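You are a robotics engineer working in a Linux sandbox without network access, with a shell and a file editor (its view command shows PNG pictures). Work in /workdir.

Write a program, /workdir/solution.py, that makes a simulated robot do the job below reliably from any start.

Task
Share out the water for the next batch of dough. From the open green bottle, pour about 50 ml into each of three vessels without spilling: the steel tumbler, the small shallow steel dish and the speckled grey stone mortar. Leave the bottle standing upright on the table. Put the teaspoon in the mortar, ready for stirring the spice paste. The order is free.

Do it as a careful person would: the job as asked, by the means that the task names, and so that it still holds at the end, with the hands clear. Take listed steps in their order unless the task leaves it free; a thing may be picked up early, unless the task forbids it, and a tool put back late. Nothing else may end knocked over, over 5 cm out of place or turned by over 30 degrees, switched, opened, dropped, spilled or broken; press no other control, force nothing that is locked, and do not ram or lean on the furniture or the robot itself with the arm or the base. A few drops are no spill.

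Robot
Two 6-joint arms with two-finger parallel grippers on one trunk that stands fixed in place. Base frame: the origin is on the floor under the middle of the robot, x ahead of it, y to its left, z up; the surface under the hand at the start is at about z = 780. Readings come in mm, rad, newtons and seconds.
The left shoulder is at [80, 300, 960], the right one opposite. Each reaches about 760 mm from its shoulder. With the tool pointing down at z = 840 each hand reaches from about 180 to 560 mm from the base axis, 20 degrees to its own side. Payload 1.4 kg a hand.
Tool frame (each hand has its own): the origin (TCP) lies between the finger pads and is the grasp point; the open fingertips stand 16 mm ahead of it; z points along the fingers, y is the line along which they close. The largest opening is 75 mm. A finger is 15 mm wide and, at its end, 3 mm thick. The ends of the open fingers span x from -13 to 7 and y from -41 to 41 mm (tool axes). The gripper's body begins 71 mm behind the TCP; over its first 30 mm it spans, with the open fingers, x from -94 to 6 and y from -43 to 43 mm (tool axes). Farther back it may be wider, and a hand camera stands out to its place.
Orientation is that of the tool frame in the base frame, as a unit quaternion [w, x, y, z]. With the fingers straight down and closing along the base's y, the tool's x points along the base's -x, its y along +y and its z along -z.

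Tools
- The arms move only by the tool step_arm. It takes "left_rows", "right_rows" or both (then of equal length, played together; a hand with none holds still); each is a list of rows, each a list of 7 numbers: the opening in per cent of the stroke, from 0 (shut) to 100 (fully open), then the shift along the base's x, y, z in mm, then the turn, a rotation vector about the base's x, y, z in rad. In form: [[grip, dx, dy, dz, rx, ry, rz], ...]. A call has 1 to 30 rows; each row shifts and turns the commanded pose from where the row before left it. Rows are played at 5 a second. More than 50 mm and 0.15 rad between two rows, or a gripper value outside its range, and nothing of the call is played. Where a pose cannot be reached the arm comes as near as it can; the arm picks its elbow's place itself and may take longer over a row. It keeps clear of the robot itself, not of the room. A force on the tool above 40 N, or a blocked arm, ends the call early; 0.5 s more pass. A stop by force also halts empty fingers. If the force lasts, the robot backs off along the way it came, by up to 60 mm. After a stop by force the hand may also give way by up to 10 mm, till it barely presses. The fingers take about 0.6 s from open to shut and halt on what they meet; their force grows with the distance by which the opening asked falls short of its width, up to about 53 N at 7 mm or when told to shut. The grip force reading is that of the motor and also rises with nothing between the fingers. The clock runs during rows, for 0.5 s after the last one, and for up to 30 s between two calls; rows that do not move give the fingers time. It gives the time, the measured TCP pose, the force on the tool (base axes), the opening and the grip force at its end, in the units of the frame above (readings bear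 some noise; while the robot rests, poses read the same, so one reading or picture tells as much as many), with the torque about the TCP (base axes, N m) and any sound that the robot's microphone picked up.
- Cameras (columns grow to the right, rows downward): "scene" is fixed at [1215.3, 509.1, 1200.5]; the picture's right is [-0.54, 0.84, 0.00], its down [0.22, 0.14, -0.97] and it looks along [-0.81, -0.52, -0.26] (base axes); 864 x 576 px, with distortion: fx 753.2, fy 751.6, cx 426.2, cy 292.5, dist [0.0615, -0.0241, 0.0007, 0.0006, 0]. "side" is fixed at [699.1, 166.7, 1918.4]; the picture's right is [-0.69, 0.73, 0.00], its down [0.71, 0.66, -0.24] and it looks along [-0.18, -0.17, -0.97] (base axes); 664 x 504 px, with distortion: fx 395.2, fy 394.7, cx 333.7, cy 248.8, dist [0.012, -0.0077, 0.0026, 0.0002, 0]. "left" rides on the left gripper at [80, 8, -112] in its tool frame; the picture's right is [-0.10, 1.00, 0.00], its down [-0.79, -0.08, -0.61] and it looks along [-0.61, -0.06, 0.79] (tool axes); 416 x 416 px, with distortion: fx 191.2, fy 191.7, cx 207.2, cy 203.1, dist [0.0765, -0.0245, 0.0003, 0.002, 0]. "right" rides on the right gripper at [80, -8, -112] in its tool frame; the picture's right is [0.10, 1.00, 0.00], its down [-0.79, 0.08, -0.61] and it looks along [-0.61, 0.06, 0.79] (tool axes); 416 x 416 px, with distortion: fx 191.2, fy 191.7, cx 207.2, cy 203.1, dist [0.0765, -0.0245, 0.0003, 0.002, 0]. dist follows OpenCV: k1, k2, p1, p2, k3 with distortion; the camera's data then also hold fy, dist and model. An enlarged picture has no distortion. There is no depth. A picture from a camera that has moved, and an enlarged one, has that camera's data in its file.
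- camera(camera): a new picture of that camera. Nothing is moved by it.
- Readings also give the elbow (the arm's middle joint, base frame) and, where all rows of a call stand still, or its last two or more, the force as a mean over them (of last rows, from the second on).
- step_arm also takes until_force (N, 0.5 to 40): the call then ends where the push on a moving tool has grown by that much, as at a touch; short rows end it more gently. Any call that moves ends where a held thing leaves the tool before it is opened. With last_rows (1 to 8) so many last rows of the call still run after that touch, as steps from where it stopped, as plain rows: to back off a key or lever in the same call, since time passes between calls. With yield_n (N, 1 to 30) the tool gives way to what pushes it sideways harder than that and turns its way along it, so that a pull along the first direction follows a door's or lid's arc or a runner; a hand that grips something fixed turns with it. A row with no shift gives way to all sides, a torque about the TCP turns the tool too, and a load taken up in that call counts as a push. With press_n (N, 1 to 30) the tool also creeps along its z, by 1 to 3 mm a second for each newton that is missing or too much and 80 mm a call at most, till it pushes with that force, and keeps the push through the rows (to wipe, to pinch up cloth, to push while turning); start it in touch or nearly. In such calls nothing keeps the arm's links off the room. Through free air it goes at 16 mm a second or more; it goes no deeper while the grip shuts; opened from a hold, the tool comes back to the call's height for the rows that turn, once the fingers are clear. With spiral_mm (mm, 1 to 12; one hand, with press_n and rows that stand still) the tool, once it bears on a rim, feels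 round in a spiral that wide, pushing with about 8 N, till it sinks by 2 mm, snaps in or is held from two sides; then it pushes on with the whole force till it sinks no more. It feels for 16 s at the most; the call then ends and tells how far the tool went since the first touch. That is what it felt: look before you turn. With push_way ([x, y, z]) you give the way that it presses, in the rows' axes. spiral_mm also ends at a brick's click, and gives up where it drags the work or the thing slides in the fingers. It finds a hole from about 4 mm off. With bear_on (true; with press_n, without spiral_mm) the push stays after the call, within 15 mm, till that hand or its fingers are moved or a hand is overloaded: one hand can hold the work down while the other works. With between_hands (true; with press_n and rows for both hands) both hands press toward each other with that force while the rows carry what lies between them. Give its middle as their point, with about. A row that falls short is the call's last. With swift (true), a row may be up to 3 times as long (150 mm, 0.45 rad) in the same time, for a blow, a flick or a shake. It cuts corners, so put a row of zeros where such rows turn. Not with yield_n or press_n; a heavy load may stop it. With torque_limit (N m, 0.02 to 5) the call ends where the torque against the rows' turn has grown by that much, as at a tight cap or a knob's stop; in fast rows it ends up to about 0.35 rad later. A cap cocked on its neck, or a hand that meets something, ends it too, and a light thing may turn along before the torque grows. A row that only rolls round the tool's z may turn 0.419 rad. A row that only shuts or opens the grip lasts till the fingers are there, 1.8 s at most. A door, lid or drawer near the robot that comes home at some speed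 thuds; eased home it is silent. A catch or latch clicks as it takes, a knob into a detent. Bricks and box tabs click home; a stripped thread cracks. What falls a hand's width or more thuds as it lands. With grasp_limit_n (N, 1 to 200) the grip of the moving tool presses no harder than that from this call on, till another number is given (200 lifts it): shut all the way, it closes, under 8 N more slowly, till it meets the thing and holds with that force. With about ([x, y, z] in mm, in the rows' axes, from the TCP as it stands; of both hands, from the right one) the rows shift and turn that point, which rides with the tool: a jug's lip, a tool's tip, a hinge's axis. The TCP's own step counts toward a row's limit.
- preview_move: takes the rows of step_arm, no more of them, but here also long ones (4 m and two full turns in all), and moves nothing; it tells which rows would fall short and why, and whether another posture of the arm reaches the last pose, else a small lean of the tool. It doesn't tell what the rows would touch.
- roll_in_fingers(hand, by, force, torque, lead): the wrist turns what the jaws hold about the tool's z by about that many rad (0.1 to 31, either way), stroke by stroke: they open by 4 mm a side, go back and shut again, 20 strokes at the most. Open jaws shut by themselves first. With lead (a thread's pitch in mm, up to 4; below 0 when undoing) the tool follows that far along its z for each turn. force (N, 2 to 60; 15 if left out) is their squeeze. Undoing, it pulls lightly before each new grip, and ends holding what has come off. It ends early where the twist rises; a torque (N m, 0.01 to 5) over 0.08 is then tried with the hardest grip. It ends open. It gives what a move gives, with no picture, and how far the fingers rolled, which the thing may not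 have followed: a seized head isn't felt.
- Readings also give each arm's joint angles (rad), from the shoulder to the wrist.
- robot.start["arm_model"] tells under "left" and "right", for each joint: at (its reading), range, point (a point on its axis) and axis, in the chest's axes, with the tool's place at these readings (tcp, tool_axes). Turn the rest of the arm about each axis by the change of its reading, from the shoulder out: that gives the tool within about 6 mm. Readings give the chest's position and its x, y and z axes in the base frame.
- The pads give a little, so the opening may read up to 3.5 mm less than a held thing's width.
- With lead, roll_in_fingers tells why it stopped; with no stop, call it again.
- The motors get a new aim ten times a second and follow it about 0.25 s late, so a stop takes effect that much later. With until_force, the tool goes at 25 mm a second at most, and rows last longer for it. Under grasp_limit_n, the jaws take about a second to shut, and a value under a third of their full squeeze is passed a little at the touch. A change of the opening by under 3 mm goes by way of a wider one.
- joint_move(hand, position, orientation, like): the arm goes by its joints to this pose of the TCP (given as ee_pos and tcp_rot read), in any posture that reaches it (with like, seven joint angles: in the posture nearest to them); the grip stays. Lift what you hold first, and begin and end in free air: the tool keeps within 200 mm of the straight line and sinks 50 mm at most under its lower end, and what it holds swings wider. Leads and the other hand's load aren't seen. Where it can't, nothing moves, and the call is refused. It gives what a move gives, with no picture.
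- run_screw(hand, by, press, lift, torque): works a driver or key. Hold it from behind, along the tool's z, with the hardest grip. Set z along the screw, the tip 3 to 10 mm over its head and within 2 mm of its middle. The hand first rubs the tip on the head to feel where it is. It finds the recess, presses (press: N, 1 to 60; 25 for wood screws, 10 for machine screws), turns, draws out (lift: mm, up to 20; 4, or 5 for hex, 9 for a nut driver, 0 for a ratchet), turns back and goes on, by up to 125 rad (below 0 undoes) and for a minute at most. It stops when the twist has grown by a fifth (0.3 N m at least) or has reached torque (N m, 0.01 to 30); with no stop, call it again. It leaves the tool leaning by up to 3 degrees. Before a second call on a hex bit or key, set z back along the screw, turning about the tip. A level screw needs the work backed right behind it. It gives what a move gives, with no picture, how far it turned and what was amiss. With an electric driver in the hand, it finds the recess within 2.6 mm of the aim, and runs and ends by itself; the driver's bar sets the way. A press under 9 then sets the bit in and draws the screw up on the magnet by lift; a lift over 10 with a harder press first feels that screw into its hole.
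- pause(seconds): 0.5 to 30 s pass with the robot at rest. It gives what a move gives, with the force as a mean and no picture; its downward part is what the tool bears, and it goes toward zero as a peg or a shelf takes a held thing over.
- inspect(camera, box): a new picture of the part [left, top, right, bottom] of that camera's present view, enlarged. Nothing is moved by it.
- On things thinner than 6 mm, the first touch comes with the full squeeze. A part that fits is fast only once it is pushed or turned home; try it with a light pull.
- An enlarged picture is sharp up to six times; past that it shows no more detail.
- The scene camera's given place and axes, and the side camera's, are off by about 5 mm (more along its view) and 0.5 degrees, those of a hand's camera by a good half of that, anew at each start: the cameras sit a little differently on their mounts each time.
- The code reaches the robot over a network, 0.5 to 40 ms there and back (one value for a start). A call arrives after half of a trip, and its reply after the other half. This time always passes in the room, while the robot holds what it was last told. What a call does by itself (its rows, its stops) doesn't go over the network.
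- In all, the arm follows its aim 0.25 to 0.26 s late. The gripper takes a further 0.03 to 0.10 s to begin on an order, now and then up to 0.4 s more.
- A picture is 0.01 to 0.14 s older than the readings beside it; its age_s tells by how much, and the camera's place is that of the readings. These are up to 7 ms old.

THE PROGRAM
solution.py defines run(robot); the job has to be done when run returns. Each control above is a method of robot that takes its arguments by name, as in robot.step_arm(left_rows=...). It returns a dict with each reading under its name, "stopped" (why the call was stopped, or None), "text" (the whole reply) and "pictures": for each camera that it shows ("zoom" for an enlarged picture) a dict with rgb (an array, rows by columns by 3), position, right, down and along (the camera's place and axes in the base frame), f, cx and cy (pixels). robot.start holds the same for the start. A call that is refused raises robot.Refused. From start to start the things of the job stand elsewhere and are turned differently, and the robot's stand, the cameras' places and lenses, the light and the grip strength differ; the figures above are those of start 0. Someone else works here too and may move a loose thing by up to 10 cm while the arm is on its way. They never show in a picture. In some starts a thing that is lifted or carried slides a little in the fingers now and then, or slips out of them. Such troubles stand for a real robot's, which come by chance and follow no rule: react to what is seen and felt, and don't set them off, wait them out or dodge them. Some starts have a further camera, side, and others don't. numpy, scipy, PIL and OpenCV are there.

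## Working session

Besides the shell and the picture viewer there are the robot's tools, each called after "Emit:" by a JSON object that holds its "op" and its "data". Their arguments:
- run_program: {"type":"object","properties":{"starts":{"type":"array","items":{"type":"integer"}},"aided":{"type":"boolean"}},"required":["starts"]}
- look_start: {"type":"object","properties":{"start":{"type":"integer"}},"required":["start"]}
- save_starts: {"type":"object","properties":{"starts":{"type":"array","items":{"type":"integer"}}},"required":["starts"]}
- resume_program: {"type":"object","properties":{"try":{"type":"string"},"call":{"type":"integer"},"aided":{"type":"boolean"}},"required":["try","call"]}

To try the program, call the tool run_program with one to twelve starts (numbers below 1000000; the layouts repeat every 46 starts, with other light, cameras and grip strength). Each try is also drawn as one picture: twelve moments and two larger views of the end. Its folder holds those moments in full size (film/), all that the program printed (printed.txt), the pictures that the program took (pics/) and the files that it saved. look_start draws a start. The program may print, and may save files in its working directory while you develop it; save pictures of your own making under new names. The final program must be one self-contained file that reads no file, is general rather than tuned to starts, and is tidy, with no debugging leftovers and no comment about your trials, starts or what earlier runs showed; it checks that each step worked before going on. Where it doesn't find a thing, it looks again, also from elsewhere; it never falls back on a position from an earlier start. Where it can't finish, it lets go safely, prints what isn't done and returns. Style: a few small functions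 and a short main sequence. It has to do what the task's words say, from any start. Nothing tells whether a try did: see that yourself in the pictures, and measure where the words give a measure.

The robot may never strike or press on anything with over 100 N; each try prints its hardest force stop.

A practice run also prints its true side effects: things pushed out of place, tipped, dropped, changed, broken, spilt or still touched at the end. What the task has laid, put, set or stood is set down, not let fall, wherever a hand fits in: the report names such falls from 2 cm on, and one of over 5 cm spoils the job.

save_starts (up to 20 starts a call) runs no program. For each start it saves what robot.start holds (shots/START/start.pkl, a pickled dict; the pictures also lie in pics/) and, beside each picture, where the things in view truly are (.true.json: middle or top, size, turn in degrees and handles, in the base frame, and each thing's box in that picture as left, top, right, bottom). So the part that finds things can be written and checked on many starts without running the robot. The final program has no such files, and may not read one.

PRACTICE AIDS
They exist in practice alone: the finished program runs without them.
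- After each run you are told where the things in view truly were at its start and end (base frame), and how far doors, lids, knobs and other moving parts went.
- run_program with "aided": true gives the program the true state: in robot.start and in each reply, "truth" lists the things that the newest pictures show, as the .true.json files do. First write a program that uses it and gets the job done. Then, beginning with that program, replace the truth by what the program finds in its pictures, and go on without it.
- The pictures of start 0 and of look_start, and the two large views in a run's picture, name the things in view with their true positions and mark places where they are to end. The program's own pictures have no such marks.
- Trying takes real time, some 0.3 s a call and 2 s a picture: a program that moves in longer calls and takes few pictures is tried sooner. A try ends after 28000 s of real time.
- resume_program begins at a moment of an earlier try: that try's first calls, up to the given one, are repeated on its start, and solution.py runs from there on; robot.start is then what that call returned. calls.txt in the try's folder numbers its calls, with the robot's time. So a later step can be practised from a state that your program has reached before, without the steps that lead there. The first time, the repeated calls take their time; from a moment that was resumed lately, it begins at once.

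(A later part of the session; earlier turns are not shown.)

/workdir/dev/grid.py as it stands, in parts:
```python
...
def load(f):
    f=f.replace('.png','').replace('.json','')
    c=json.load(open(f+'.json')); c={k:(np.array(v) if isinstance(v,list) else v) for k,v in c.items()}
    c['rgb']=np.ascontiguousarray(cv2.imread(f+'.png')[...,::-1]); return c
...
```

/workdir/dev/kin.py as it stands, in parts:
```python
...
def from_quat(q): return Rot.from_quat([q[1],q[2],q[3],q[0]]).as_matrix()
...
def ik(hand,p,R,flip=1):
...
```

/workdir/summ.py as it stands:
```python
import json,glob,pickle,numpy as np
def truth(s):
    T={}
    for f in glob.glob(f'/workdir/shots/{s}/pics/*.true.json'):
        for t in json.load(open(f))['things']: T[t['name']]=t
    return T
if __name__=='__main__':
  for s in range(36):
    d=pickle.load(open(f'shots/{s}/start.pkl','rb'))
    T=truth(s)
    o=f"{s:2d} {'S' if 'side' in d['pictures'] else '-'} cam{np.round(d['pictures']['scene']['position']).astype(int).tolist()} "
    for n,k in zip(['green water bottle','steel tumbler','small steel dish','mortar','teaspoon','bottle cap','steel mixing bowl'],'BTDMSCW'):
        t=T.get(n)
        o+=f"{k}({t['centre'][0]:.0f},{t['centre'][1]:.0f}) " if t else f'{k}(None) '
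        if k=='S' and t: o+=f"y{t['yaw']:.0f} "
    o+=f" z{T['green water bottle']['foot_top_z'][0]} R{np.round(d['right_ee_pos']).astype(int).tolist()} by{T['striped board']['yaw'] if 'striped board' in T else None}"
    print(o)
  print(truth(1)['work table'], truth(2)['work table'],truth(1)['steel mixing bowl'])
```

View /workdir/v/a.png

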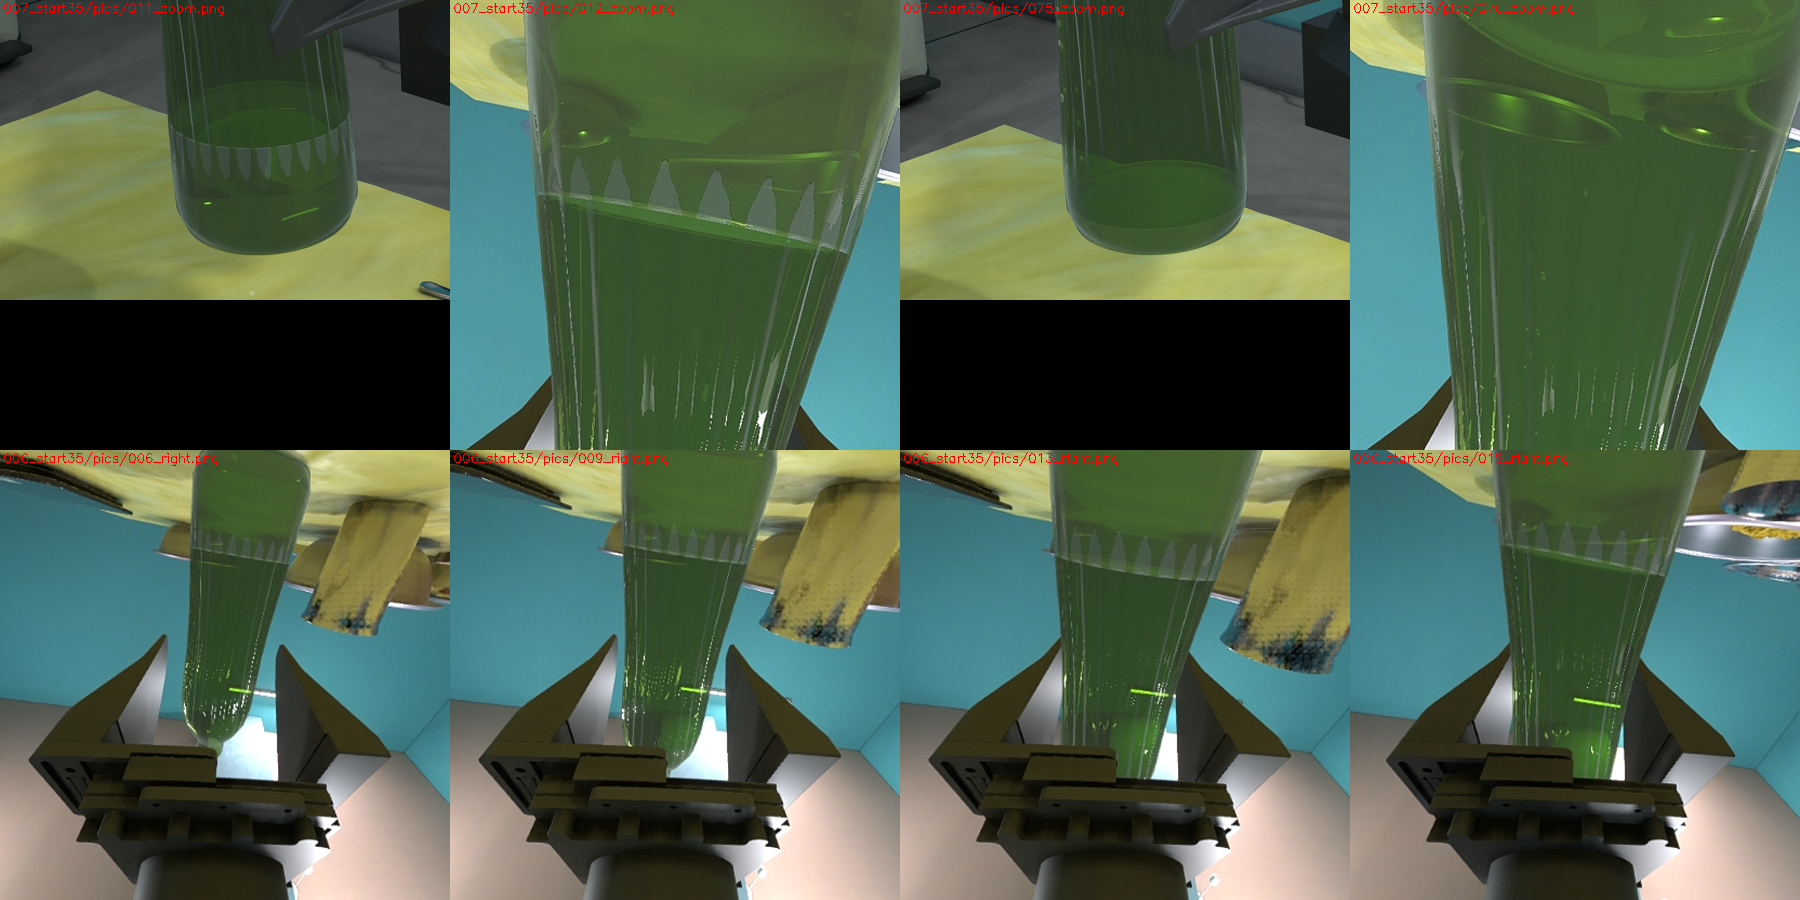

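```bash
cd /workdir; grep -E '^(8|9)[0-9] ' runs/007_start35/printed.txt | cut -c1-130; python3 - <<'E'
import pickle,numpy as np,sys
sys.path.insert(0,'dev')
from kin import *
from summ import truth
np.set_printoptions(precision=3,suppress=True)
S=set()
for s in range(36):
    d=pickle.load(open(f'shots/{s}/start.pkl','rb'))
    S.add(tuple(np.round(d['chest position'])))
    if s<3:
      for h in('left','right'):
        R=from_quat(d[h+'_tcp_rot']);c=d['pictures'][h]
        print(h,R.T@(np.array(c['position'])-d[h+'_ee_pos']),R.T@c['along'],c['f'],c['cx'],c['cy'],type(c['position']),c['rgb'].shape,d['pictures']['scene']['f'],d['pictures']['scene']['rgb'].shape)
print(S, d.keys())
for s in (1,2,17):
    print([(n,[round(v) for v in t.get('centre',t.get('top'))],[round(v) for v in t['size']]) for n,t in truth(s).items() if 'size' in t and 'button' not in n])
E
```

```text
85 27.3 [ 374.  -408.5  913.3] err [-3.7 -1.  -8.6] [-2.   1.   0.4] open 71.1 26.0 F [-4.5, 6.7, -3.0] [-0.05, 0.02, -0.05] []
88 28.4 [ 374.3 -408.5  920.4] err [-3.6 -0.8 -9. ] [-1.7  0.9  0.5] open 71.1 26.3 F [-3.6, 5.6, -2.1] [-0.09, 0.03, -0.05] []
90 34.1 [ 375.1 -409.7  925.4] err [-3.1 -1.7 -9. ] [-1.9  0.8  0.4] open 71.1 26.0 F [-4.5, 7.0, -2.9] [-0.1, 0.0, -0.02] []
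92 39.8 [ 376.1 -410.6  931.5] err [-2.5 -2.2 -7.8] [-1.9  1.1  0.5] open 71.1 26.5 F [-2.5, 4.2, -2.4] [-0.04, 0.02, -0.01] []
93 45.2 [ 375.8 -410.   935.2] err [-3.1 -1.4 -6.6] [-1.8  0.8  0.4] open 71.1 25.6 F [-3.0, 2.8, -1.9] [-0.01, 0.0, 0.0] []
94 50.8 [ 376.7 -410.5  938.2] err [-2.5 -1.6 -6. ] [-1.5  0.9  0.4] open 71.1 27.4 F [-4.5, 6.4, -2.1] [-0.04, 0.05, 0.0] []
95 56.2 [ 376.2 -409.8  940.3] err [-3.3 -0.6 -6.4] [-1.6  0.8  0.5] open 70.7 27.3 F [-2.6, 3.3, -1.4] [-0.07, 0.05, 0.04] []
96 61.7 [ 377.7 -409.7  943.9] err [-2.1 -0.1 -5.2] [-1.2  0.6  0.4] open 70.7 27.4 F [-5.4, 7.3, -1.7] [0.0, -0.04, 0.0] []
97 67.2 [ 378.2 -410.5  948. ] err [-2.  -0.5 -3.6] [-1.2  0.7  0.1] open 70.9 26.5 F [-1.9, 4.0, -2.0] [-0.05, 0.03, 0.01] []
98 72.7 [ 378.5 -410.7  950.1] err [-2.1 -0.3 -3.9] [-1.2  0.8  0.4] open 70.9 26.2 F [-2.0, 4.8, -1.4] [-0.05, 0.04, 0.02] []
left [  79.713    8.063 -112.856] [-0.608 -0.06   0.792] 191.2 207.2 203.1 <class 'numpy.ndarray'> (416, 416, 3) 753.2 (576, 864, 3)
right [  79.062   -7.916 -111.713] [-0.608  0.061  0.791] 191.2 207.2 203.1 <class 'numpy.ndarray'> (416, 416, 3) 753.2 (576, 864, 3)
left [  80.081    7.175 -112.481] [-0.61 -0.06  0.79] 191.2 207.2 203.1 <class 'numpy.ndarray'> (416, 416, 3) 695.0 (576, 864, 3)
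right [  80.26    -8.608 -111.894] [-0.611  0.059  0.79 ] 191.2 207.2 203.1 <class 'numpy.ndarray'> (416, 416, 3) 695.0 (576, 864, 3)
left [  80.111    7.758 -112.66 ] [-0.609 -0.059  0.791] 191.2 207.2 203.1 <class 'numpy.ndarray'> (416, 416, 3) 769.6 (576, 864, 3)
right [  80.694   -8.478 -111.594] [-0.61   0.061  0.79 ] 191.2 207.2 203.1 <class 'numpy.ndarray'> (416, 416, 3) 769.6 (576, 864, 3)
{(np.float64(-0.0), np.float64(-0.0), np.float64(960.0))} dict_keys(['stopped', 'text', 't', 'left_ee_pos', 'left_tcp_rot', 'left_force', 'left_ft_torque', 'left_opening', 'left_gripper_force', 'left_joint angles', 'left_elbow', 'right_ee_pos', 'right_tcp_rot', 'right_force', 'right_ft_torque', 'right_opening', 'right_gripper_force', 'right_joint angles', 'right_elbow', 'chest position', 'chest axes', 'pictures', 'arm_model'])
[('green water bottle', [308, -183, 907], [73, 71, 254]), ('steel tumbler', [623, -182, 828], [73, 71, 95]), ('small steel dish', [476, -1, 795], [101, 101, 31]), ('mortar', [465, -240, 825], [130, 127, 90]), ('work table', [805, 350, 780], [1760, 1070]), ('teaspoon', [299, -289, 787], [140, 29, 14]), ('bottle cap', [330, -40, 789], [41, 41, 19]), ('striped board', [672, 359, 788], [306, 210, 16]), ('steel mixing bowl', [785, 98, 821], [271, 271, 82])]
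[('green water bottle', [711, -112, 907], [73, 71, 254]), ('steel tumbler', [636, -33, 828], [73, 71, 95]), ('small steel dish', [414, -37, 795], [101, 101, 31]), ('mortar', [788, -402, 825], [130, 127, 90]), ('work table', [534, 463, 780], [1760, 1070]), ('teaspoon', [677, -366, 787], [140, 29, 14]), ('striped board', [433, 376, 788], [306, 210, 16]), ('bottle cap', [474, -148, 789], [41, 41, 19])]
[('green water bottle', [347, 252, 907], [73, 71, 254]), ('steel tumbler', [639, 379, 828], [73, 71, 95]), ('small steel dish', [433, 354, 795], [101, 101, 31]), ('mortar', [581, -10, 825], [130, 127, 90]), ('work table', [322, 817, 780], [1760, 1070]), ('teaspoon', [369, 6, 787], [140, 29, 14]), ('bottle cap', [262, 205, 789], [41, 41, 19]), ('steel mixing bowl', [486, 625, 821], [271, 271, 82]), ('kitchen scale', [806, 240, 789], [170, 220, 18])]
```

```bash
mkdir -p /workdir/src && cd /workdir/src && cat > a_geom.py <<'E'
"""Pour 50 ml from the green bottle into tumbler, dish and mortar, then put the teaspoon in the mortar.

Lengths are in mm, angles in degrees, volumes in ml. A pose is a 4 x 4 matrix in the base frame; most
functions take whole arrays of poses, so that many candidates are judged at once.
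"""
import cv2
import numpy as np
from numpy.linalg import inv, norm
from scipy import ndimage
from scipy.optimize import least_squares
from scipy.spatial import cKDTree
from scipy.spatial.transform import Rotation

TABLE = 780.0
RANDOM = np.random.default_rng(0)


class Trouble(Exception):
    """A step did not work as planned."""


# ---------------------------------------------------------------- geometry

def shift(x=0.0, y=0.0, z=0.0):
    vector = np.stack(np.broadcast_arrays(x, y, z), -1)
    pose = np.tile(np.eye(4), vector.shape[:-1] + (1, 1))
    pose[..., :3, 3] = vector
    return pose


def turn(axis, angle):
    i, j = {"x": (1, 2), "y": (2, 0), "z": (0, 1)}[axis]
    angle = np.radians(angle)
    pose = np.tile(np.eye(4), np.shape(angle) + (1, 1))
    pose[..., i, i] = pose[..., j, j] = np.cos(angle)
    pose[..., j, i], pose[..., i, j] = np.sin(angle), -np.sin(angle)
    return pose


def nudge(step):
    """The pose made of a shift and a rotation vector."""
    pose = shift(*step[:3])
    pose[:3, :3] = Rotation.from_rotvec(step[3:], degrees=True).as_matrix()
    return pose


def place(pose, points):
    return np.asarray(points, float) @ np.swapaxes(pose[..., :3, :3], -1, -2) + pose[..., None, :3, 3]


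def tilt(pose):
    return np.degrees(np.arccos(np.clip(pose[..., 2, 2], -1, 1)))


def bearing(y, x):
    return np.degrees(np.arctan2(y, x))


def unit(vector):
    return vector / np.maximum(norm(vector, axis=-1, keepdims=True), 1e-9)


def combinations(*axes):
    return [grid.ravel() for grid in np.meshgrid(*axes, indexing="ij")]


# ---------------------------------------------------------------- the arms' build (side: 1 left, -1 right)

UPPER_ARM, FOREARM, WRIST, TOOL = 264.0, 252.3, 74.0, shift(44.1, 0, 166.4)
JOINT_RANGE = np.array([[-110, 110], [-65, 118], [8, 161], [-74, 101.7], [-88, 88], [-118, 118]])
ARM_BALLS = {0: [(0, 0, z, 48) for z in (70, 140, 205, 264)],
             1: [(0, 0, z, 44) for z in (60, 125, 190, 250)],
             2: [(0, 0, 35, 45), (0, 0, 74, 47)]}
HAND_BALLS = [(-44, 0, -140, 38), (-44, 0, -100, 36), (80, 0, -112, 20), (35, 0, -115, 14)] + [
    (x, side * y, z, r) for side in (1, -1) for x, y, z, r in
    [(-20, 15, -62, 22), (-72, 15, -62, 24), (-18, 48, -45, 24), (-66, 48, -48, 24), (-22, 44, -16, 20), (-4, 40, 6, 10)]]


def link_poses(side, joints):
    """Poses of upper arm, forearm, wrist and tool."""
    swing, shoulder, elbow, pitch, yaw, roll = np.moveaxis(joints, -1, 0)
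    upper = shift(60, 300 * side, 960) @ turn("z", swing) @ shift(20) @ turn("y", shoulder)
    fore = upper @ shift(z=UPPER_ARM) @ turn("y", elbow)
    wrist = fore @ shift(z=FOREARM) @ turn("y", pitch)
    return upper, fore, wrist, wrist @ shift(z=WRIST) @ turn("x", yaw) @ turn("z", roll) @ TOOL


def joints_for(side, tool):
    """Inverse kinematics; a pose out of reach gives a negative elbow angle."""
    hand = shift(-60, -300 * side, -960) @ tool @ inv(TOOL)
    swing = bearing(hand[..., 1, 3], hand[..., 0, 3])
    hand = turn("z", -swing) @ hand
    pitch = (bearing(hand[..., 0, 2], hand[..., 2, 2]) + 60) % 360 - 60
    out = hand[..., 0, 3] - 20 - WRIST * np.sin(np.radians(pitch))
    up = hand[..., 2, 3] - WRIST * np.cos(np.radians(pitch))
    cosine = (out ** 2 + up ** 2 - UPPER_ARM ** 2 - FOREARM ** 2) / (2 * UPPER_ARM * FOREARM)
    elbow = np.arccos(np.clip(cosine, -1, 1)) - np.maximum(cosine - 1, 0)
    shoulder = bearing(out, up) - bearing(FOREARM * np.sin(elbow), UPPER_ARM + FOREARM * np.cos(elbow))
    yaw = -np.degrees(np.arcsin(np.clip(hand[..., 1, 2], -1, 1)))
    elbow = np.degrees(elbow)
    return np.stack([swing, shoulder, elbow, pitch - shoulder - elbow, yaw, bearing(hand[..., 1, 0], hand[..., 1, 1])], -1)


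def joint_margin(joints):
    return np.minimum(joints - JOINT_RANGE[:, 0], JOINT_RANGE[:, 1] - joints).min(-1)


def place_balls(pose, balls):
    balls = np.array(balls, float).reshape(-1, 4)
    centres = place(pose, balls[:, :3])
    return np.concatenate([centres, np.broadcast_to(balls[:, 3:], centres.shape[:-1] + (1,))], -1)


def arm_balls(side, joints, load=()):
    """Balls (x, y, z, radius) that cover the arm, its hand and a load given in the tool frame."""
    links = link_poses(side, joints)
    parts = [place_balls(links[k], balls) for k, balls in ARM_BALLS.items()]
    return np.concatenate(parts + [place_balls(links[3], HAND_BALLS), place_balls(links[3], load)], -2)

E
cat > ../dev/t_geom.py <<'E'
import sys; sys.path.insert(0,'/workdir/src'); sys.path.insert(0,'/workdir/dev')
from a_geom import *
import kin
np.set_printoptions(precision=1,suppress=True)
q=RANDOM.uniform(JOINT_RANGE[:,0],JOINT_RANGE[:,1],(2000,6)); q[:,1]=RANDOM.uniform(-10,60,2000); q[:,2]=RANDOM.uniform(20,110,2000)
for side,h in((1,'left'),(-1,'right')):
    T=link_poses(side,q)[3]; q2=joints_for(side,T); print(np.mean(np.abs(q-q2).max(-1)<1e-6))
    qq,m=kin.ik(h,T[:,:3,3],T[:,:3,:3]); print(np.mean(m>-1e-3), np.degrees(qq[0]),q[0])
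for q in ([0,-25,100,45,0,0],[0,-30,105,75,0,0],[0,-35,110,85,0,0],[0,-20,95,80,0,0],[0,0,65,80,0,0],[0,10,55,75,0,0],[0,-25,90,90,0,0]):
    q=np.array(q,float);T=link_poses(-1,q)[3]; print(q,'tcp',T[:3,3],'pitch',q[1:4].sum()-90,'eye',place(T,[[80,0,-112]])[0],'low',(arm_balls(-1,q)[4:,2]-arm_balls(-1,q)[4:,3]).min())
E
python3 ../dev/t_geom.py; cat /workdir/runs/007_start35/pics/012_zoom.json; cat /workdir/runs/006_start35/pics/019_right.json; file /workdir/runs/007_start35/pics/01[12]_zoom.png
```

```text
1.0
1.0 [-30.1  24.4 116.1 -84.9  34.9 -97.4] [ 30.1  24.4 102.4 -71.1  55.1  97.4]
1.0
1.0 [ 30.1  24.4 116.1 -84.9 145.1  97.4] [ 30.1  24.4 102.4 -71.1  55.1  97.4]
[  0. -25. 100.  45.   0.   0.] tcp [ 398.3 -300.  1106.2] pitch 30.0 eye [ 261.3 -300.  1092.9] low 1072.8915482473928
[  0. -30. 105.  75.   0.   0.] tcp [ 273.7 -300.  1023.7] pitch 60.0 eye [ 148.4 -300.  1080.7] low 1010.492092185972
[  0. -35. 110.  85.   0.   0.] tcp [ 213.1 -300.  1000.6] pitch 70.0 eye [  99.6 -300.  1078.5] low 986.3009152626528
[  0. -20.  95.  80.   0.   0.] tcp [ 295.  -300.  1036.9] pitch 65.0 eye [ 175.2 -300.  1104.6] low 1023.1176659452135
[ 0.  0. 65. 80.  0.  0.] tcp [ 410.4 -300.  1108.4] pitch 55.0 eye [ 280.7 -300.  1154.3] low 1095.787108626694
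[ 0. 10. 55. 75.  0.  0.] tcp [ 475.2 -300.  1114.1] pitch 50.0 eye [ 342.  -300.  1148.5] low 1102.0867002994548
[  0. -25.  90.  90.   0.   0.] tcp [ 258.7 -300.  1069.4] pitch 65.0 eye [ 138.9 -300.  1137.1] low 1055.6306121932214
{"position": [401.9, -179.2, 966.4], "right": [-0.0226, 0.9925, -0.1197], "down": [-0.4629, 0.0957, 0.8812], "along": [0.8861, 0.0754, 0.4573], "f": 375.9, "cx": 207.0, "cy": 400.3, "age_s": 0.035}{"position": [403.4, -179.2, 935.7], "right": [-0.0233, 0.9923, -0.1215], "down": [-0.4653, 0.0968, 0.8799], "along": [0.8849, 0.077, 0.4594], "f": 191.2, "cx": 207.2, "cy": 203.1, "fy": 191.7, "dist": [0.0765, -0.0245, 0.0003, 0.002, 0], "model": "radial", "age_s": 0.051}bash: file: command not found
```

```bash
cd /workdir/src && cat > b_room.py <<'E'

# ---------------------------------------------------------------- free space

CELL = 4.0
GRID_X, GRID_Y = np.meshgrid(np.arange(-200, 1000, CELL), np.arange(-800, 800, CELL), indexing="ij")
ROOMY = 40.0


def cell_of(x, y):
    return (np.clip(np.rint((x - GRID_X[0, 0]) / CELL), 0, GRID_X.shape[0] - 1).astype(int),
            np.clip(np.rint((y - GRID_Y[0, 0]) / CELL), 0, GRID_X.shape[1] - 1).astype(int))


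def block(footprint, top):
    """An obstacle: the distance from its footprint on the grid, and the height of its top."""
    return ndimage.distance_transform_edt(~footprint) * CELL if footprint.any() else GRID_X * 0 + 1e3, top


def disc(x, y, radius):
    return np.hypot(GRID_X - x, GRID_Y - y) <= radius


def fixed_blocks():
    return {"table": block(GRID_X > -1e3, TABLE),
            "trunk": block((np.abs(GRID_X - 60) < 122) & (np.abs(GRID_Y) < 425), 852),
            "pole": block(disc(-25, 0, 34), 2000),
            "shoulders": block(disc(70, 300, 50) | disc(70, -300, 50), 935)}


def clearance(blocks, balls):
    """The least gap between each set of balls and the obstacles."""
    cell = cell_of(balls[..., 0], balls[..., 1])
    gaps = [np.hypot(distance[cell], np.maximum(balls[..., 2] - top, 0)) for distance, top in blocks.values()]
    return (np.min(gaps, 0) - balls[..., 3]).min(-1)


def gap_between(balls, others):
    others = others.reshape(-1, 4)
    distance, nearest = cKDTree(others[:, :3]).query(balls[..., :3])
    return (distance - others[nearest, 3] - balls[..., 3]).min(-1)


def without(blocks, *names):
    return {name: value for name, value in blocks.items() if name not in names}


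def ease(side, tools, blocks, load=()):
    """How freely each path of tool poses (..., steps, 4, 4) can be followed: its least clearance,
    with a degree of room in the joints counted as 3 mm."""
    joints = joints_for(side, tools)
    result = np.minimum(3 * joint_margin(joints).min(-1), ROOMY)
    reached = result > 0
    if reached.any():
        gaps = clearance(blocks, arm_balls(side, joints[reached], load)).min(-1)
        result[reached] = np.minimum(result[reached], gaps)
    return result

E
cat > c_arm.py <<'E'

# ---------------------------------------------------------------- moving an arm

class Arm:
    """One arm. Its joints are soft, so it keeps a bias that is added to every joint command."""

    def __init__(self, robot, name):
        self.robot, self.name, self.side = robot, name, 1 if name == "left" else -1
        self.reading, self.grip, self.bias = robot.start, 100, np.zeros(6)
        self.sent, self.goal = self.tool, self.joints
        self.bottle = None
        picture = robot.start["pictures"][name]
        self.lens, self.mount = picture, inv(self.tool) @ camera_pose(picture)

    @property
    def tool(self):
        w, x, y, z = self.reading[self.name + "_tcp_rot"]
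        pose = shift(*self.reading[self.name + "_ee_pos"])
        pose[:3, :3] = Rotation.from_quat([x, y, z, w]).as_matrix()
        return pose

    @property
    def joints(self):
        return joints_for(self.side, self.tool)

    @property
    def opening(self):
        return self.reading[self.name + "_opening"]

    @property
    def load(self):
        return () if self.bottle is None else place_balls(self.bottle, BOTTLE_BALLS)

    def balls(self, joints=None):
        return arm_balls(self.side, self.joints if joints is None else joints, self.load)

    def play(self, rows, **options):
        self.reading = self.robot.step_arm(**{self.name + "_rows": rows}, **options)
        if self.reading["stopped"]:
            self.sent, self.goal, self.bias = self.tool, self.joints, np.zeros(6)
            raise Trouble(f"the {self.name} arm was stopped: {self.reading['stopped']}")

    def follow(self, path, speed=150):
        """Go through joint positions at an even pace; speed is in mm a second, or a fifth of it in degrees."""
        path = np.vstack([self.goal, path])
        path = blend(path, np.linspace(0, len(path) - 1, 20 * len(path)))
        tools = link_poses(self.side, np.clip(path + self.bias, *JOINT_RANGE.T))[3]
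        tools[0] = self.sent
        effort = np.abs(steps_between(tools)) * [1, 1, 1, 290, 290, 290]
        way = np.r_[0, np.cumsum(np.maximum(norm(effort[:, :3], axis=1), norm(effort[:, 3:], axis=1)))]
        marks = np.linspace(0, way[-1], int(way[-1] / (speed / 5)) + 2)
        rows = np.diff(blend(np.vstack([np.zeros(6), np.cumsum(steps_between(tools), 0)]), np.interp(marks, way, range(len(way)))), axis=0)
        self.sent, self.goal = tools[-1], path[-1]
        for start in range(0, len(rows), 30):
            self.play([[self.grip, *row] for row in rows[start:start + 30].tolist()])
E
python3 - <<'E'
E
```

```text
(no output)
```

```bash
cd /workdir/src && python3 - <<'E'
import re
s=open('a_geom.py').read()
s=s.replace("0: [(0, 0, z, 48) for z in (70, 140, 205, 264)]","0: [(0, 0, 190, 50), (0, 0, 264, 52)]")
s=s.replace('''def combinations(*axes):''','''def blend(corners, along):
    """Points on the broken line through corners (..., count, size); along counts its legs."""
    legs = np.clip(np.subtract.outer(along, np.arange(corners.shape[-2] - 1)), 0, 1)
    return corners[..., :1, :] + legs @ np.diff(corners, axis=-2)


def steps_between(poses):
    """Shifts and rotation vectors (rad) from each pose to the next."""
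    turns = Rotation.from_matrix(poses[1:, :3, :3] @ np.swapaxes(poses[:-1, :3, :3], 1, 2))
    return np.hstack([np.diff(poses[:, :3, 3], axis=0), turns.as_rotvec()])


def step_sizes(steps):
    return np.maximum(norm(steps[:, :3], axis=1), 300 * norm(steps[:, 3:], axis=1))


def combinations(*axes):''')
open('a_geom.py','w').write(s)
s=open('b_room.py').read()
s=s.replace("disc(70, -300, 50), 935)","disc(70, -300, 50), 1000)")
open('b_room.py','w').write(s)
E
cat > c_arm.py <<'E'

# ---------------------------------------------------------------- moving an arm

STANCES = RANDOM.uniform([-70, -45, 25, -40, -78, -108], [70, 65, 135, 97, 78, 108], (40000, 6))
BOTTLE_BALLS = [(0, 0, z, 38) for z in range(28, 200, 33)] + [(0, 0, 214, 28), (0, 0, 244, 19)]


def camera_pose(picture):
    pose = np.eye(4)
    pose[:3] = np.transpose([picture[key] for key in ("right", "down", "along", "position")])
    return pose


class Arm:
    """One arm. Its joints are soft, so a bias, learnt from the readings, is added to every joint command."""

    def __init__(self, robot, name):
        self.robot, self.name, self.side = robot, name, 1 if name == "left" else -1
        self.reading, self.grip = robot.start, 100
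        self.command, self.goal, self.bias = self.joints, self.joints, np.zeros(6)
        self.mount = inv(self.tool) @ camera_pose(robot.start["pictures"][name])
        self.bottle = None

    @property
    def tool(self):
        w, x, y, z = self.reading[self.name + "_tcp_rot"]
        pose = shift(*self.reading[self.name + "_ee_pos"])
        pose[:3, :3] = Rotation.from_quat([x, y, z, w]).as_matrix()
        return pose

    @property
    def joints(self):
        return joints_for(self.side, self.tool)

    @property
    def opening(self):
        return self.reading[self.name + "_opening"]

    def tools(self, joints):
        return link_poses(self.side, joints)[3]

    def balls(self, joints=None):
        load = () if self.bottle is None else place_balls(self.bottle, BOTTLE_BALLS)
        return arm_balls(self.side, self.joints if joints is None else joints, load)

    def play(self, steps, **options):
        rows = [[self.grip, *step] for step in np.asarray(steps, float).tolist()]
        self.reading = self.robot.step_arm(**{self.name + "_rows": rows}, **options)
        if self.reading["stopped"]:
            self.command, self.goal, self.bias = self.joints, self.joints, np.zeros(6)
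            raise Trouble(f"the {self.name} arm was stopped ({self.reading['stopped']})")

    def wait(self, seconds):
        self.reading = self.robot.pause(seconds=seconds)

    def jaws(self, grip, **options):
        self.grip = grip
        self.play(np.zeros((3, 6)), **options)

    def follow(self, path, speed=150):
        """Go through joint positions at an even speed (mm a second)."""
        corners = np.vstack([self.command, np.clip(path + self.bias, *JOINT_RANGE.T)])
        along = np.linspace(0, len(path), 30 * len(path))
        way = np.cumsum([0, *step_sizes(steps_between(self.tools(blend(corners, along)))) + 1e-6])
        marks = np.interp(np.linspace(0, way[-1], int(5 * way[-1] / speed) + 2), way, along)
        steps = steps_between(self.tools(blend(corners, marks)))
        self.command, self.goal = corners[-1], path[-1]
        for first in range(0, len(steps), 30):
            self.play(steps[first:first + 30])

    def move(self, *tools, speed=150):
        """Take the tool along straight lines through the given poses."""
        poses = np.array([self.tools(self.goal), *tools])
        parts = np.linspace(0, 1, 7)[1:]
        path = [shift(*start[:3, 3]) @ nudge(part * np.r_[step[:3], np.degrees(step[3:])]) @ shift(*-start[:3, 3]) @ start
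                for start, step in zip(poses, steps_between(poses)) for part in parts]
        self.follow(joints_for(self.side, np.array(path)), speed)

    def settle(self, within=4.0):
        """Correct the bias till the readings agree with the goal."""
        for _ in range(4):
            if step_sizes(steps_between(np.array([self.tool, self.tools(self.goal)])))[0] < within:
                return
            self.bias = np.clip(self.bias + 0.8 * (self.goal - self.joints), -8, 8)
            self.follow(self.goal[None], 80)

    def room(self, joints, blocks, others):
        balls = self.balls(joints)
        room = np.minimum(clearance(blocks, balls), gap_between(balls, others))
        if self.bottle is not None:
            room = np.minimum(room, 4 * (84 - tilt(self.tools(joints) @ self.bottle)))
        return room

    def travel(self, goal, blocks, others):
        """Go to a joint position by a short way that keeps off the obstacles and spills nothing."""
        best = blend(np.array([self.goal, goal]), np.linspace(0, 1, 4))
        for spread in (0, 30, 30, 15, 8):
            ways = np.tile(best, (150 if spread else 1, 1, 1))
            ways[1:, 1:3] += spread * RANDOM.normal(size=(len(ways) - 1, 2, 6)) * RANDOM.random((len(ways) - 1, 1, 1))
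            ways[1:, 1:3] = np.clip(ways[1:, 1:3], JOINT_RANGE[:, 0] + 3, JOINT_RANGE[:, 1] - 3)
            paths = blend(ways, np.linspace(0, 3, 40))
            rooms = self.room(paths, blocks, others)
            strides = norm(np.diff(paths, axis=1) * [2, 2, 1.5, 1, 1, 0.7], axis=-1)
            index = (strides * (1 + (np.maximum(55 - rooms[:, 1:], 0) / 10) ** 2)).sum(-1).argmin()
            best, room = ways[index], rooms[index]
            if room.min() > 50:
                break
        if room.min() < min(15, room[0], room[-1]) - 5:
            raise Trouble(f"no free way for the {self.name} arm")
        self.follow(best[1:], 210 if self.bottle is None else 160)

    def look(self, points, worth, blocks, others):
        """Go where the hand camera's clear field holds the most of the points; worth(eyes) weighs them."""
        cameras = self.tools(STANCES) @ self.mount
        x, y, z = np.moveaxis(place(inv(cameras), points), -1, 0)
        seen = (np.abs(x) < 0.9 * z) & (y > -0.92 * z) & (y < -0.27 * z)
        score = (seen * worth(cameras[:, None, :3, 3])).mean(-1) * (1 - norm(STANCES - self.goal, axis=1) / 800)
        order = np.argsort(-score)[:min(3000, np.count_nonzero(score > 0))]
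        free = order[self.room(STANCES[order], blocks, others) > 55]
        if len(free) == 0:
            raise Trouble(f"no place to look from for the {self.name} hand")
        self.travel(STANCES[free[0]], blocks, others)
        return seen[free[0]] * worth(cameras[free[0], None, :3, 3])
E
cat > ../dev/fake.py <<'E'
"""A kinematic stand-in for the robot, to test planning offline."""
import pickle,numpy as np
from scipy.spatial.transform import Rotation as Rot
class Fake:
    Refused=RuntimeError
    def __init__(s,start):
        s.start=pickle.load(open(f'/workdir/shots/{start}/start.pkl','rb')); s.r={k:v for k,v in s.start.items() if k!='pictures'}; s.t=0; s.trace=[]
    def step_arm(s,left_rows=None,right_rows=None,**kw):
        s.r=dict(s.r)
        for h,rows in(('left',left_rows),('right',right_rows)):
            if not rows: continue
            assert len(rows)<=30
            p=np.array(s.r[h+'_ee_pos'],float); q=s.r[h+'_tcp_rot']; R=Rot.from_quat([*q[1:],q[0]])
            for r in rows:
                assert np.linalg.norm(r[1:4])<=50 and np.linalg.norm(r[4:])<=.15,r
                p=p+r[1:4]; R=Rot.from_rotvec(r[4:])*R
            q=R.as_quat(); s.r[h+'_ee_pos']=p; s.r[h+'_tcp_rot']=[q[3],*q[:3]]; s.t+=len(rows)*.2+.5
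        s.r['t']=s.t
        return s.r
    def pause(s,seconds): s.t+=seconds; s.r=dict(s.r,t=s.t); return s.r
E
cat > ../dev/e6.py <<'E'
import pickle
REGION=np.array([(x,y,TABLE+30) for x in range(230,830,40) for y in range(-580,581,40) if np.hypot(x-60,abs(y)-300)<800])
def rise(arm):
    up=shift(z=95)@arm.tool
    arm.move(up)
    arm.move(shift(*up[:2,3],1095)@turn('y',140))
def run(robot,fake=False):
    L,R=Arm(robot,'left'),Arm(robot,'right')
    blocks={**fixed_blocks(),'unknown':block(GRID_X>200,1040)}
    for a in (L,R): rise(a)
    out=[]
    def shot(name,box,tag):
        if fake: return
        r=robot.inspect(camera=name,box=box); out.append(dict(tag=tag,name=name,pic=r['pictures']['zoom'],truth=r['truth'],balls={a.name:a.balls() for a in (L,R)},tool={a.name:a.tool for a in (L,R)}))
    need=np.ones(len(REGION))
    for k in range(3):
      for a,o in((R,L),(L,R)):
        def worth(eyes):
            d=eyes-REGION; n=norm(d,axis=-1)
            return need*(d[...,2]/n)**2*np.minimum(1,550/n)
        got=a.look(REGION,worth,blocks,o.balls()); need=need*0.25**(got/need)
        print(a.name,np.round(a.goal),np.round((a.tool@a.mount)[:3,3]),(got>0).mean().round(2),need.mean().round(2),need.max().round(2),(need>.7).mean().round(2),robot.t if fake else '')
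        shot(a.name,[0,0,416,172],k)
    for a,o in((R,L),(L,R)): a.travel(np.array([35*a.side,-25,85,60,0,0.]),blocks,o.balls())
    shot('scene',[0,0,864,576],0); shot('side',[0,0,664,504],0)
    if not fake: pickle.dump(out,open('survey.pkl','wb'))
E
cat a_geom.py b_room.py c_arm.py ../dev/e6.py > ../solution.py; cd ..; time python3 -c "
import sys; sys.path.insert(0,'dev')
from fake import Fake
import solution
f=Fake(6); solution.run(f,True); print(f.t)"
```

```text
right [  7. -19.  68.  92.  -6.   7.] [ 165. -273. 1197.] 0.55 0.83 1.0 0.74 8.7
left [-33. -28.  78.  93. -13. 107.] [ 282.  306. 1299.] 0.3 0.7 1.0 0.51 12.6
right [ 11.  -7.  64.  97. -30.  42.] [ 189. -179. 1241.] 0.38 0.6 1.0 0.4 14.3
left [  0.   6.  54.  94. -10.  82.] [ 362.  433. 1253.] 0.18 0.53 1.0 0.29 16.2
right [-33. -28.  78.  93. -13. 107.] [ 275. -283. 1291.] 0.21 0.45 1.0 0.2 19.5
left [-43. -10.  61.  89.  -5.  71.] [ 306.  239. 1266.] 0.29 0.39 1.0 0.18 21.4
28.6
real	1m40.149s
user	0m22.708s
sys	1m17.245s
```

```bash
cd /workdir; cat > dev/opt_survey.py <<'E'
import os; os.environ['OPENBLAS_NUM_THREADS']='1'
import sys; sys.path.insert(0,'/workdir/dev'); sys.path.insert(0,'/workdir')
from fake import Fake
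from solution import *
A=Arm(Fake(0),'right')
P=np.array([(x,y,TABLE+20) for x in range(220,830,50) for y in range(-575,581,50) if np.hypot(x-60,abs(y)-300)<790])
W=np.exp(-(P[:,1]/600)**2)
mir=np.array([np.argmin(norm(P-p*[1,-1,1],axis=1)) for p in P])
blocks={**fixed_blocks(),'unknown':block(GRID_X>200,1040)}
def qual(q):
    C=A.tools(q)@A.mount; x,y,z=np.moveaxis(place(inv(C),P),-1,0)
    seen=(np.abs(x)<.93*z)&(y>-.95*z)&(y<-.24*z)
    d=C[:,None,:3,3]-P;n=norm(d,axis=-1)
    b=A.balls(q); ok=(clearance(blocks,b)>45)&((b[...,1]+b[...,3]).max(-1)<-30)&(joint_margin(q)>4)
    return seen*(d[...,2]/n)*np.minimum(1,550/n)*ok[:,None]
def total(Q): 
    s=Q+Q[...,mir]; return (W*(1-np.exp(-1.6*s))).sum(-1)/W.sum()
for K in (2,3):
  best=None
  for trial in range(3):
    qs=np.array([[0,-20,60,95,0,0.]]*K); Q=qual(qs)
    for it in range(14):
        for k in range(K):
            c=qs[k]+RANDOM.normal(size=(400,6))*[20,20,20,6,30,70]*(1 if it<5 else .4 if it<10 else .15); c[0]=qs[k]; c=np.round(c)
            q=qual(c); t=total(Q.sum(0)-Q[k]+q); i=t.argmax(); qs[k]=c[i]; Q[k]=q[i]
    s=(Q>0).sum(0); s=s+s[mir]
    print(K,t[i].round(3),qs.astype(int).tolist(),np.round((A.tools(qs)@A.mount)[:,:3,3]).astype(int).tolist(),np.bincount(s))
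    if best is None or t[i]>best[0]: best=t[i],s
  for x in range(220,830,50): print(x,''.join(str(best[1][k]) if len(k:=np.flatnonzero((P[:,0]==x)&(P[:,1]==y)))==0 and False else (str(best[1][k[0]]) if len(k) else ' ') for y in range(-575,581,50)))
E
time python3 dev/opt_survey.py
```

```text
2 0.796 [[26, -35, 76, 97, -9, 12], [36, -48, 89, 95, 1, 18]] [[73, -265, 1192], [37, -280, 1151]] [  4  16 100  44 140]
2 0.789 [[38, -18, 65, 90, -2, 5], [9, -43, 86, 97, -14, -3]] [[152, -222, 1205], [62, -300, 1159]] [  2  38  92 106  66]
2 0.784 [[8, 10, 68, 81, -50, 113], [15, -37, 82, 96, -13, -2]] [[398, -135, 1268], [85, -293, 1171]] [  0  32 178  94]
220 001222222111111222222100
270 122222222333333222222221
320 222222333444444333222222
370 222233444444444444332222
420 222234444444444444432222
470 222234444444444444432222
520 222244444444444444442222
570 222344444444444444443222
620 222344444444444444443222
670 222344444444444444443222
720 223444444444444444444322
770 112333444444444444333211
820   12233333    33333221  
3 0.896 [[35, -43, 82, 97, 0, 18], [3, -18, 74, 96, 12, -91], [36, -46, 86, 97, 3, 19]] [[44, -274, 1174], [271, -421, 1267], [38, -279, 1160]] [  0  10  30  82 142  40]
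3 0.88 [[42, -29, 76, 90, 1, 24], [31, -49, 94, 92, -9, 35], [-13, -5, 69, 84, -19, -9]] [[92, -215, 1189], [25, -237, 1153], [246, -351, 1156]] [ 2  0 68 90 78 50 16]
3 0.887 [[52, -23, 69, 96, -5, -110], [24, -28, 74, 97, 9, 24], [34, -13, 58, 93, -5, 3]] [[282, -191, 1300], [107, -242, 1191], [169, -223, 1217]] [  0   0  70 118  92  18   6]
220 111222222221122222222111
270 123332222334433222233321
320 333332334444444433233333
370 333344444444444444443333
420 333355444444444444553333
470 333455444444444444554333
520 333455444444444444554333
570 333455444444444444554333
620 334555544444444445555433
670 334555544444444445555433
720 334555544444444445555433
770 234444444444444444444432
820   33344433    33444333  
real	0m11.251s
user	0m10.090s
sys	0m1.018s
```

```bash
cd /workdir/src && python3 - <<'E'
s=open('c_arm.py').read()
s=s[:s.index('    def look(self')]
s=s.replace("STANCES = RANDOM.uniform([-70, -45, 25, -40, -78, -108], [70, 65, 135, 97, 78, 108], (40000, 6))\n","")
s=s.replace('''    def tools(self, joints):''','''    def mirrored(self, joints):
        """The joint position that matches one given for the right arm."""
        return np.array(joints, float) * [-self.side, 1, 1, 1, -self.side, -self.side]

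    def tools(self, joints):''')
open('c_arm.py','w').write(s)
E
cat > ../dev/e6.py <<'E'
import pickle
def rise(arm):
    up=shift(z=95)@arm.tool
    arm.move(up, shift(*up[:2,3],1095)@turn('y',140))
def run(robot,fake=False):
    L,R=Arm(robot,'left'),Arm(robot,'right')
    blocks={**fixed_blocks(),'unknown':block(GRID_X>200,1040)}
    PARK=[-35,-25,75,70,0,0]
    for a in (L,R): rise(a)
    out=[]
    def shot(name,box,tag):
        if fake: return
        r=robot.inspect(camera=name,box=box); out.append(dict(tag=tag,name=name,pic=r['pictures']['zoom'],truth=r['truth'],balls={a.name:a.balls() for a in (L,R)},tool={a.name:a.tool for a in (L,R)}))
    L.travel(L.mirrored(PARK),blocks,R.balls())
    for a,o in((R,L),(L,R)):
        for k,q in enumerate([(25,-5,52,95,-10,10),(15,-40,82,96,-10,0),(50,-23,69,96,-5,-108),(3,-18,74,96,-5,-95)]):
            a.travel(a.mirrored(q),blocks,o.balls())
            shot(a.name,[0,0,416,172],k)
        a.travel(a.mirrored(PARK),blocks,o.balls())
    shot('scene',[0,0,864,576],0); shot('side',[0,0,664,504],0)
    if not fake: pickle.dump(out,open('survey.pkl','wb'))
E
cat a_geom.py b_room.py c_arm.py ../dev/e6.py > ../solution.py; cd ..; time python3 -c "
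import sys; sys.path.insert(0,'dev')
from fake import Fake
import solution
f=Fake(6); solution.run(f,True); print(f.t)"
```

```text
33.900000000000006
real	0m2.981s
user	0m2.748s
sys	0m0.426s
```

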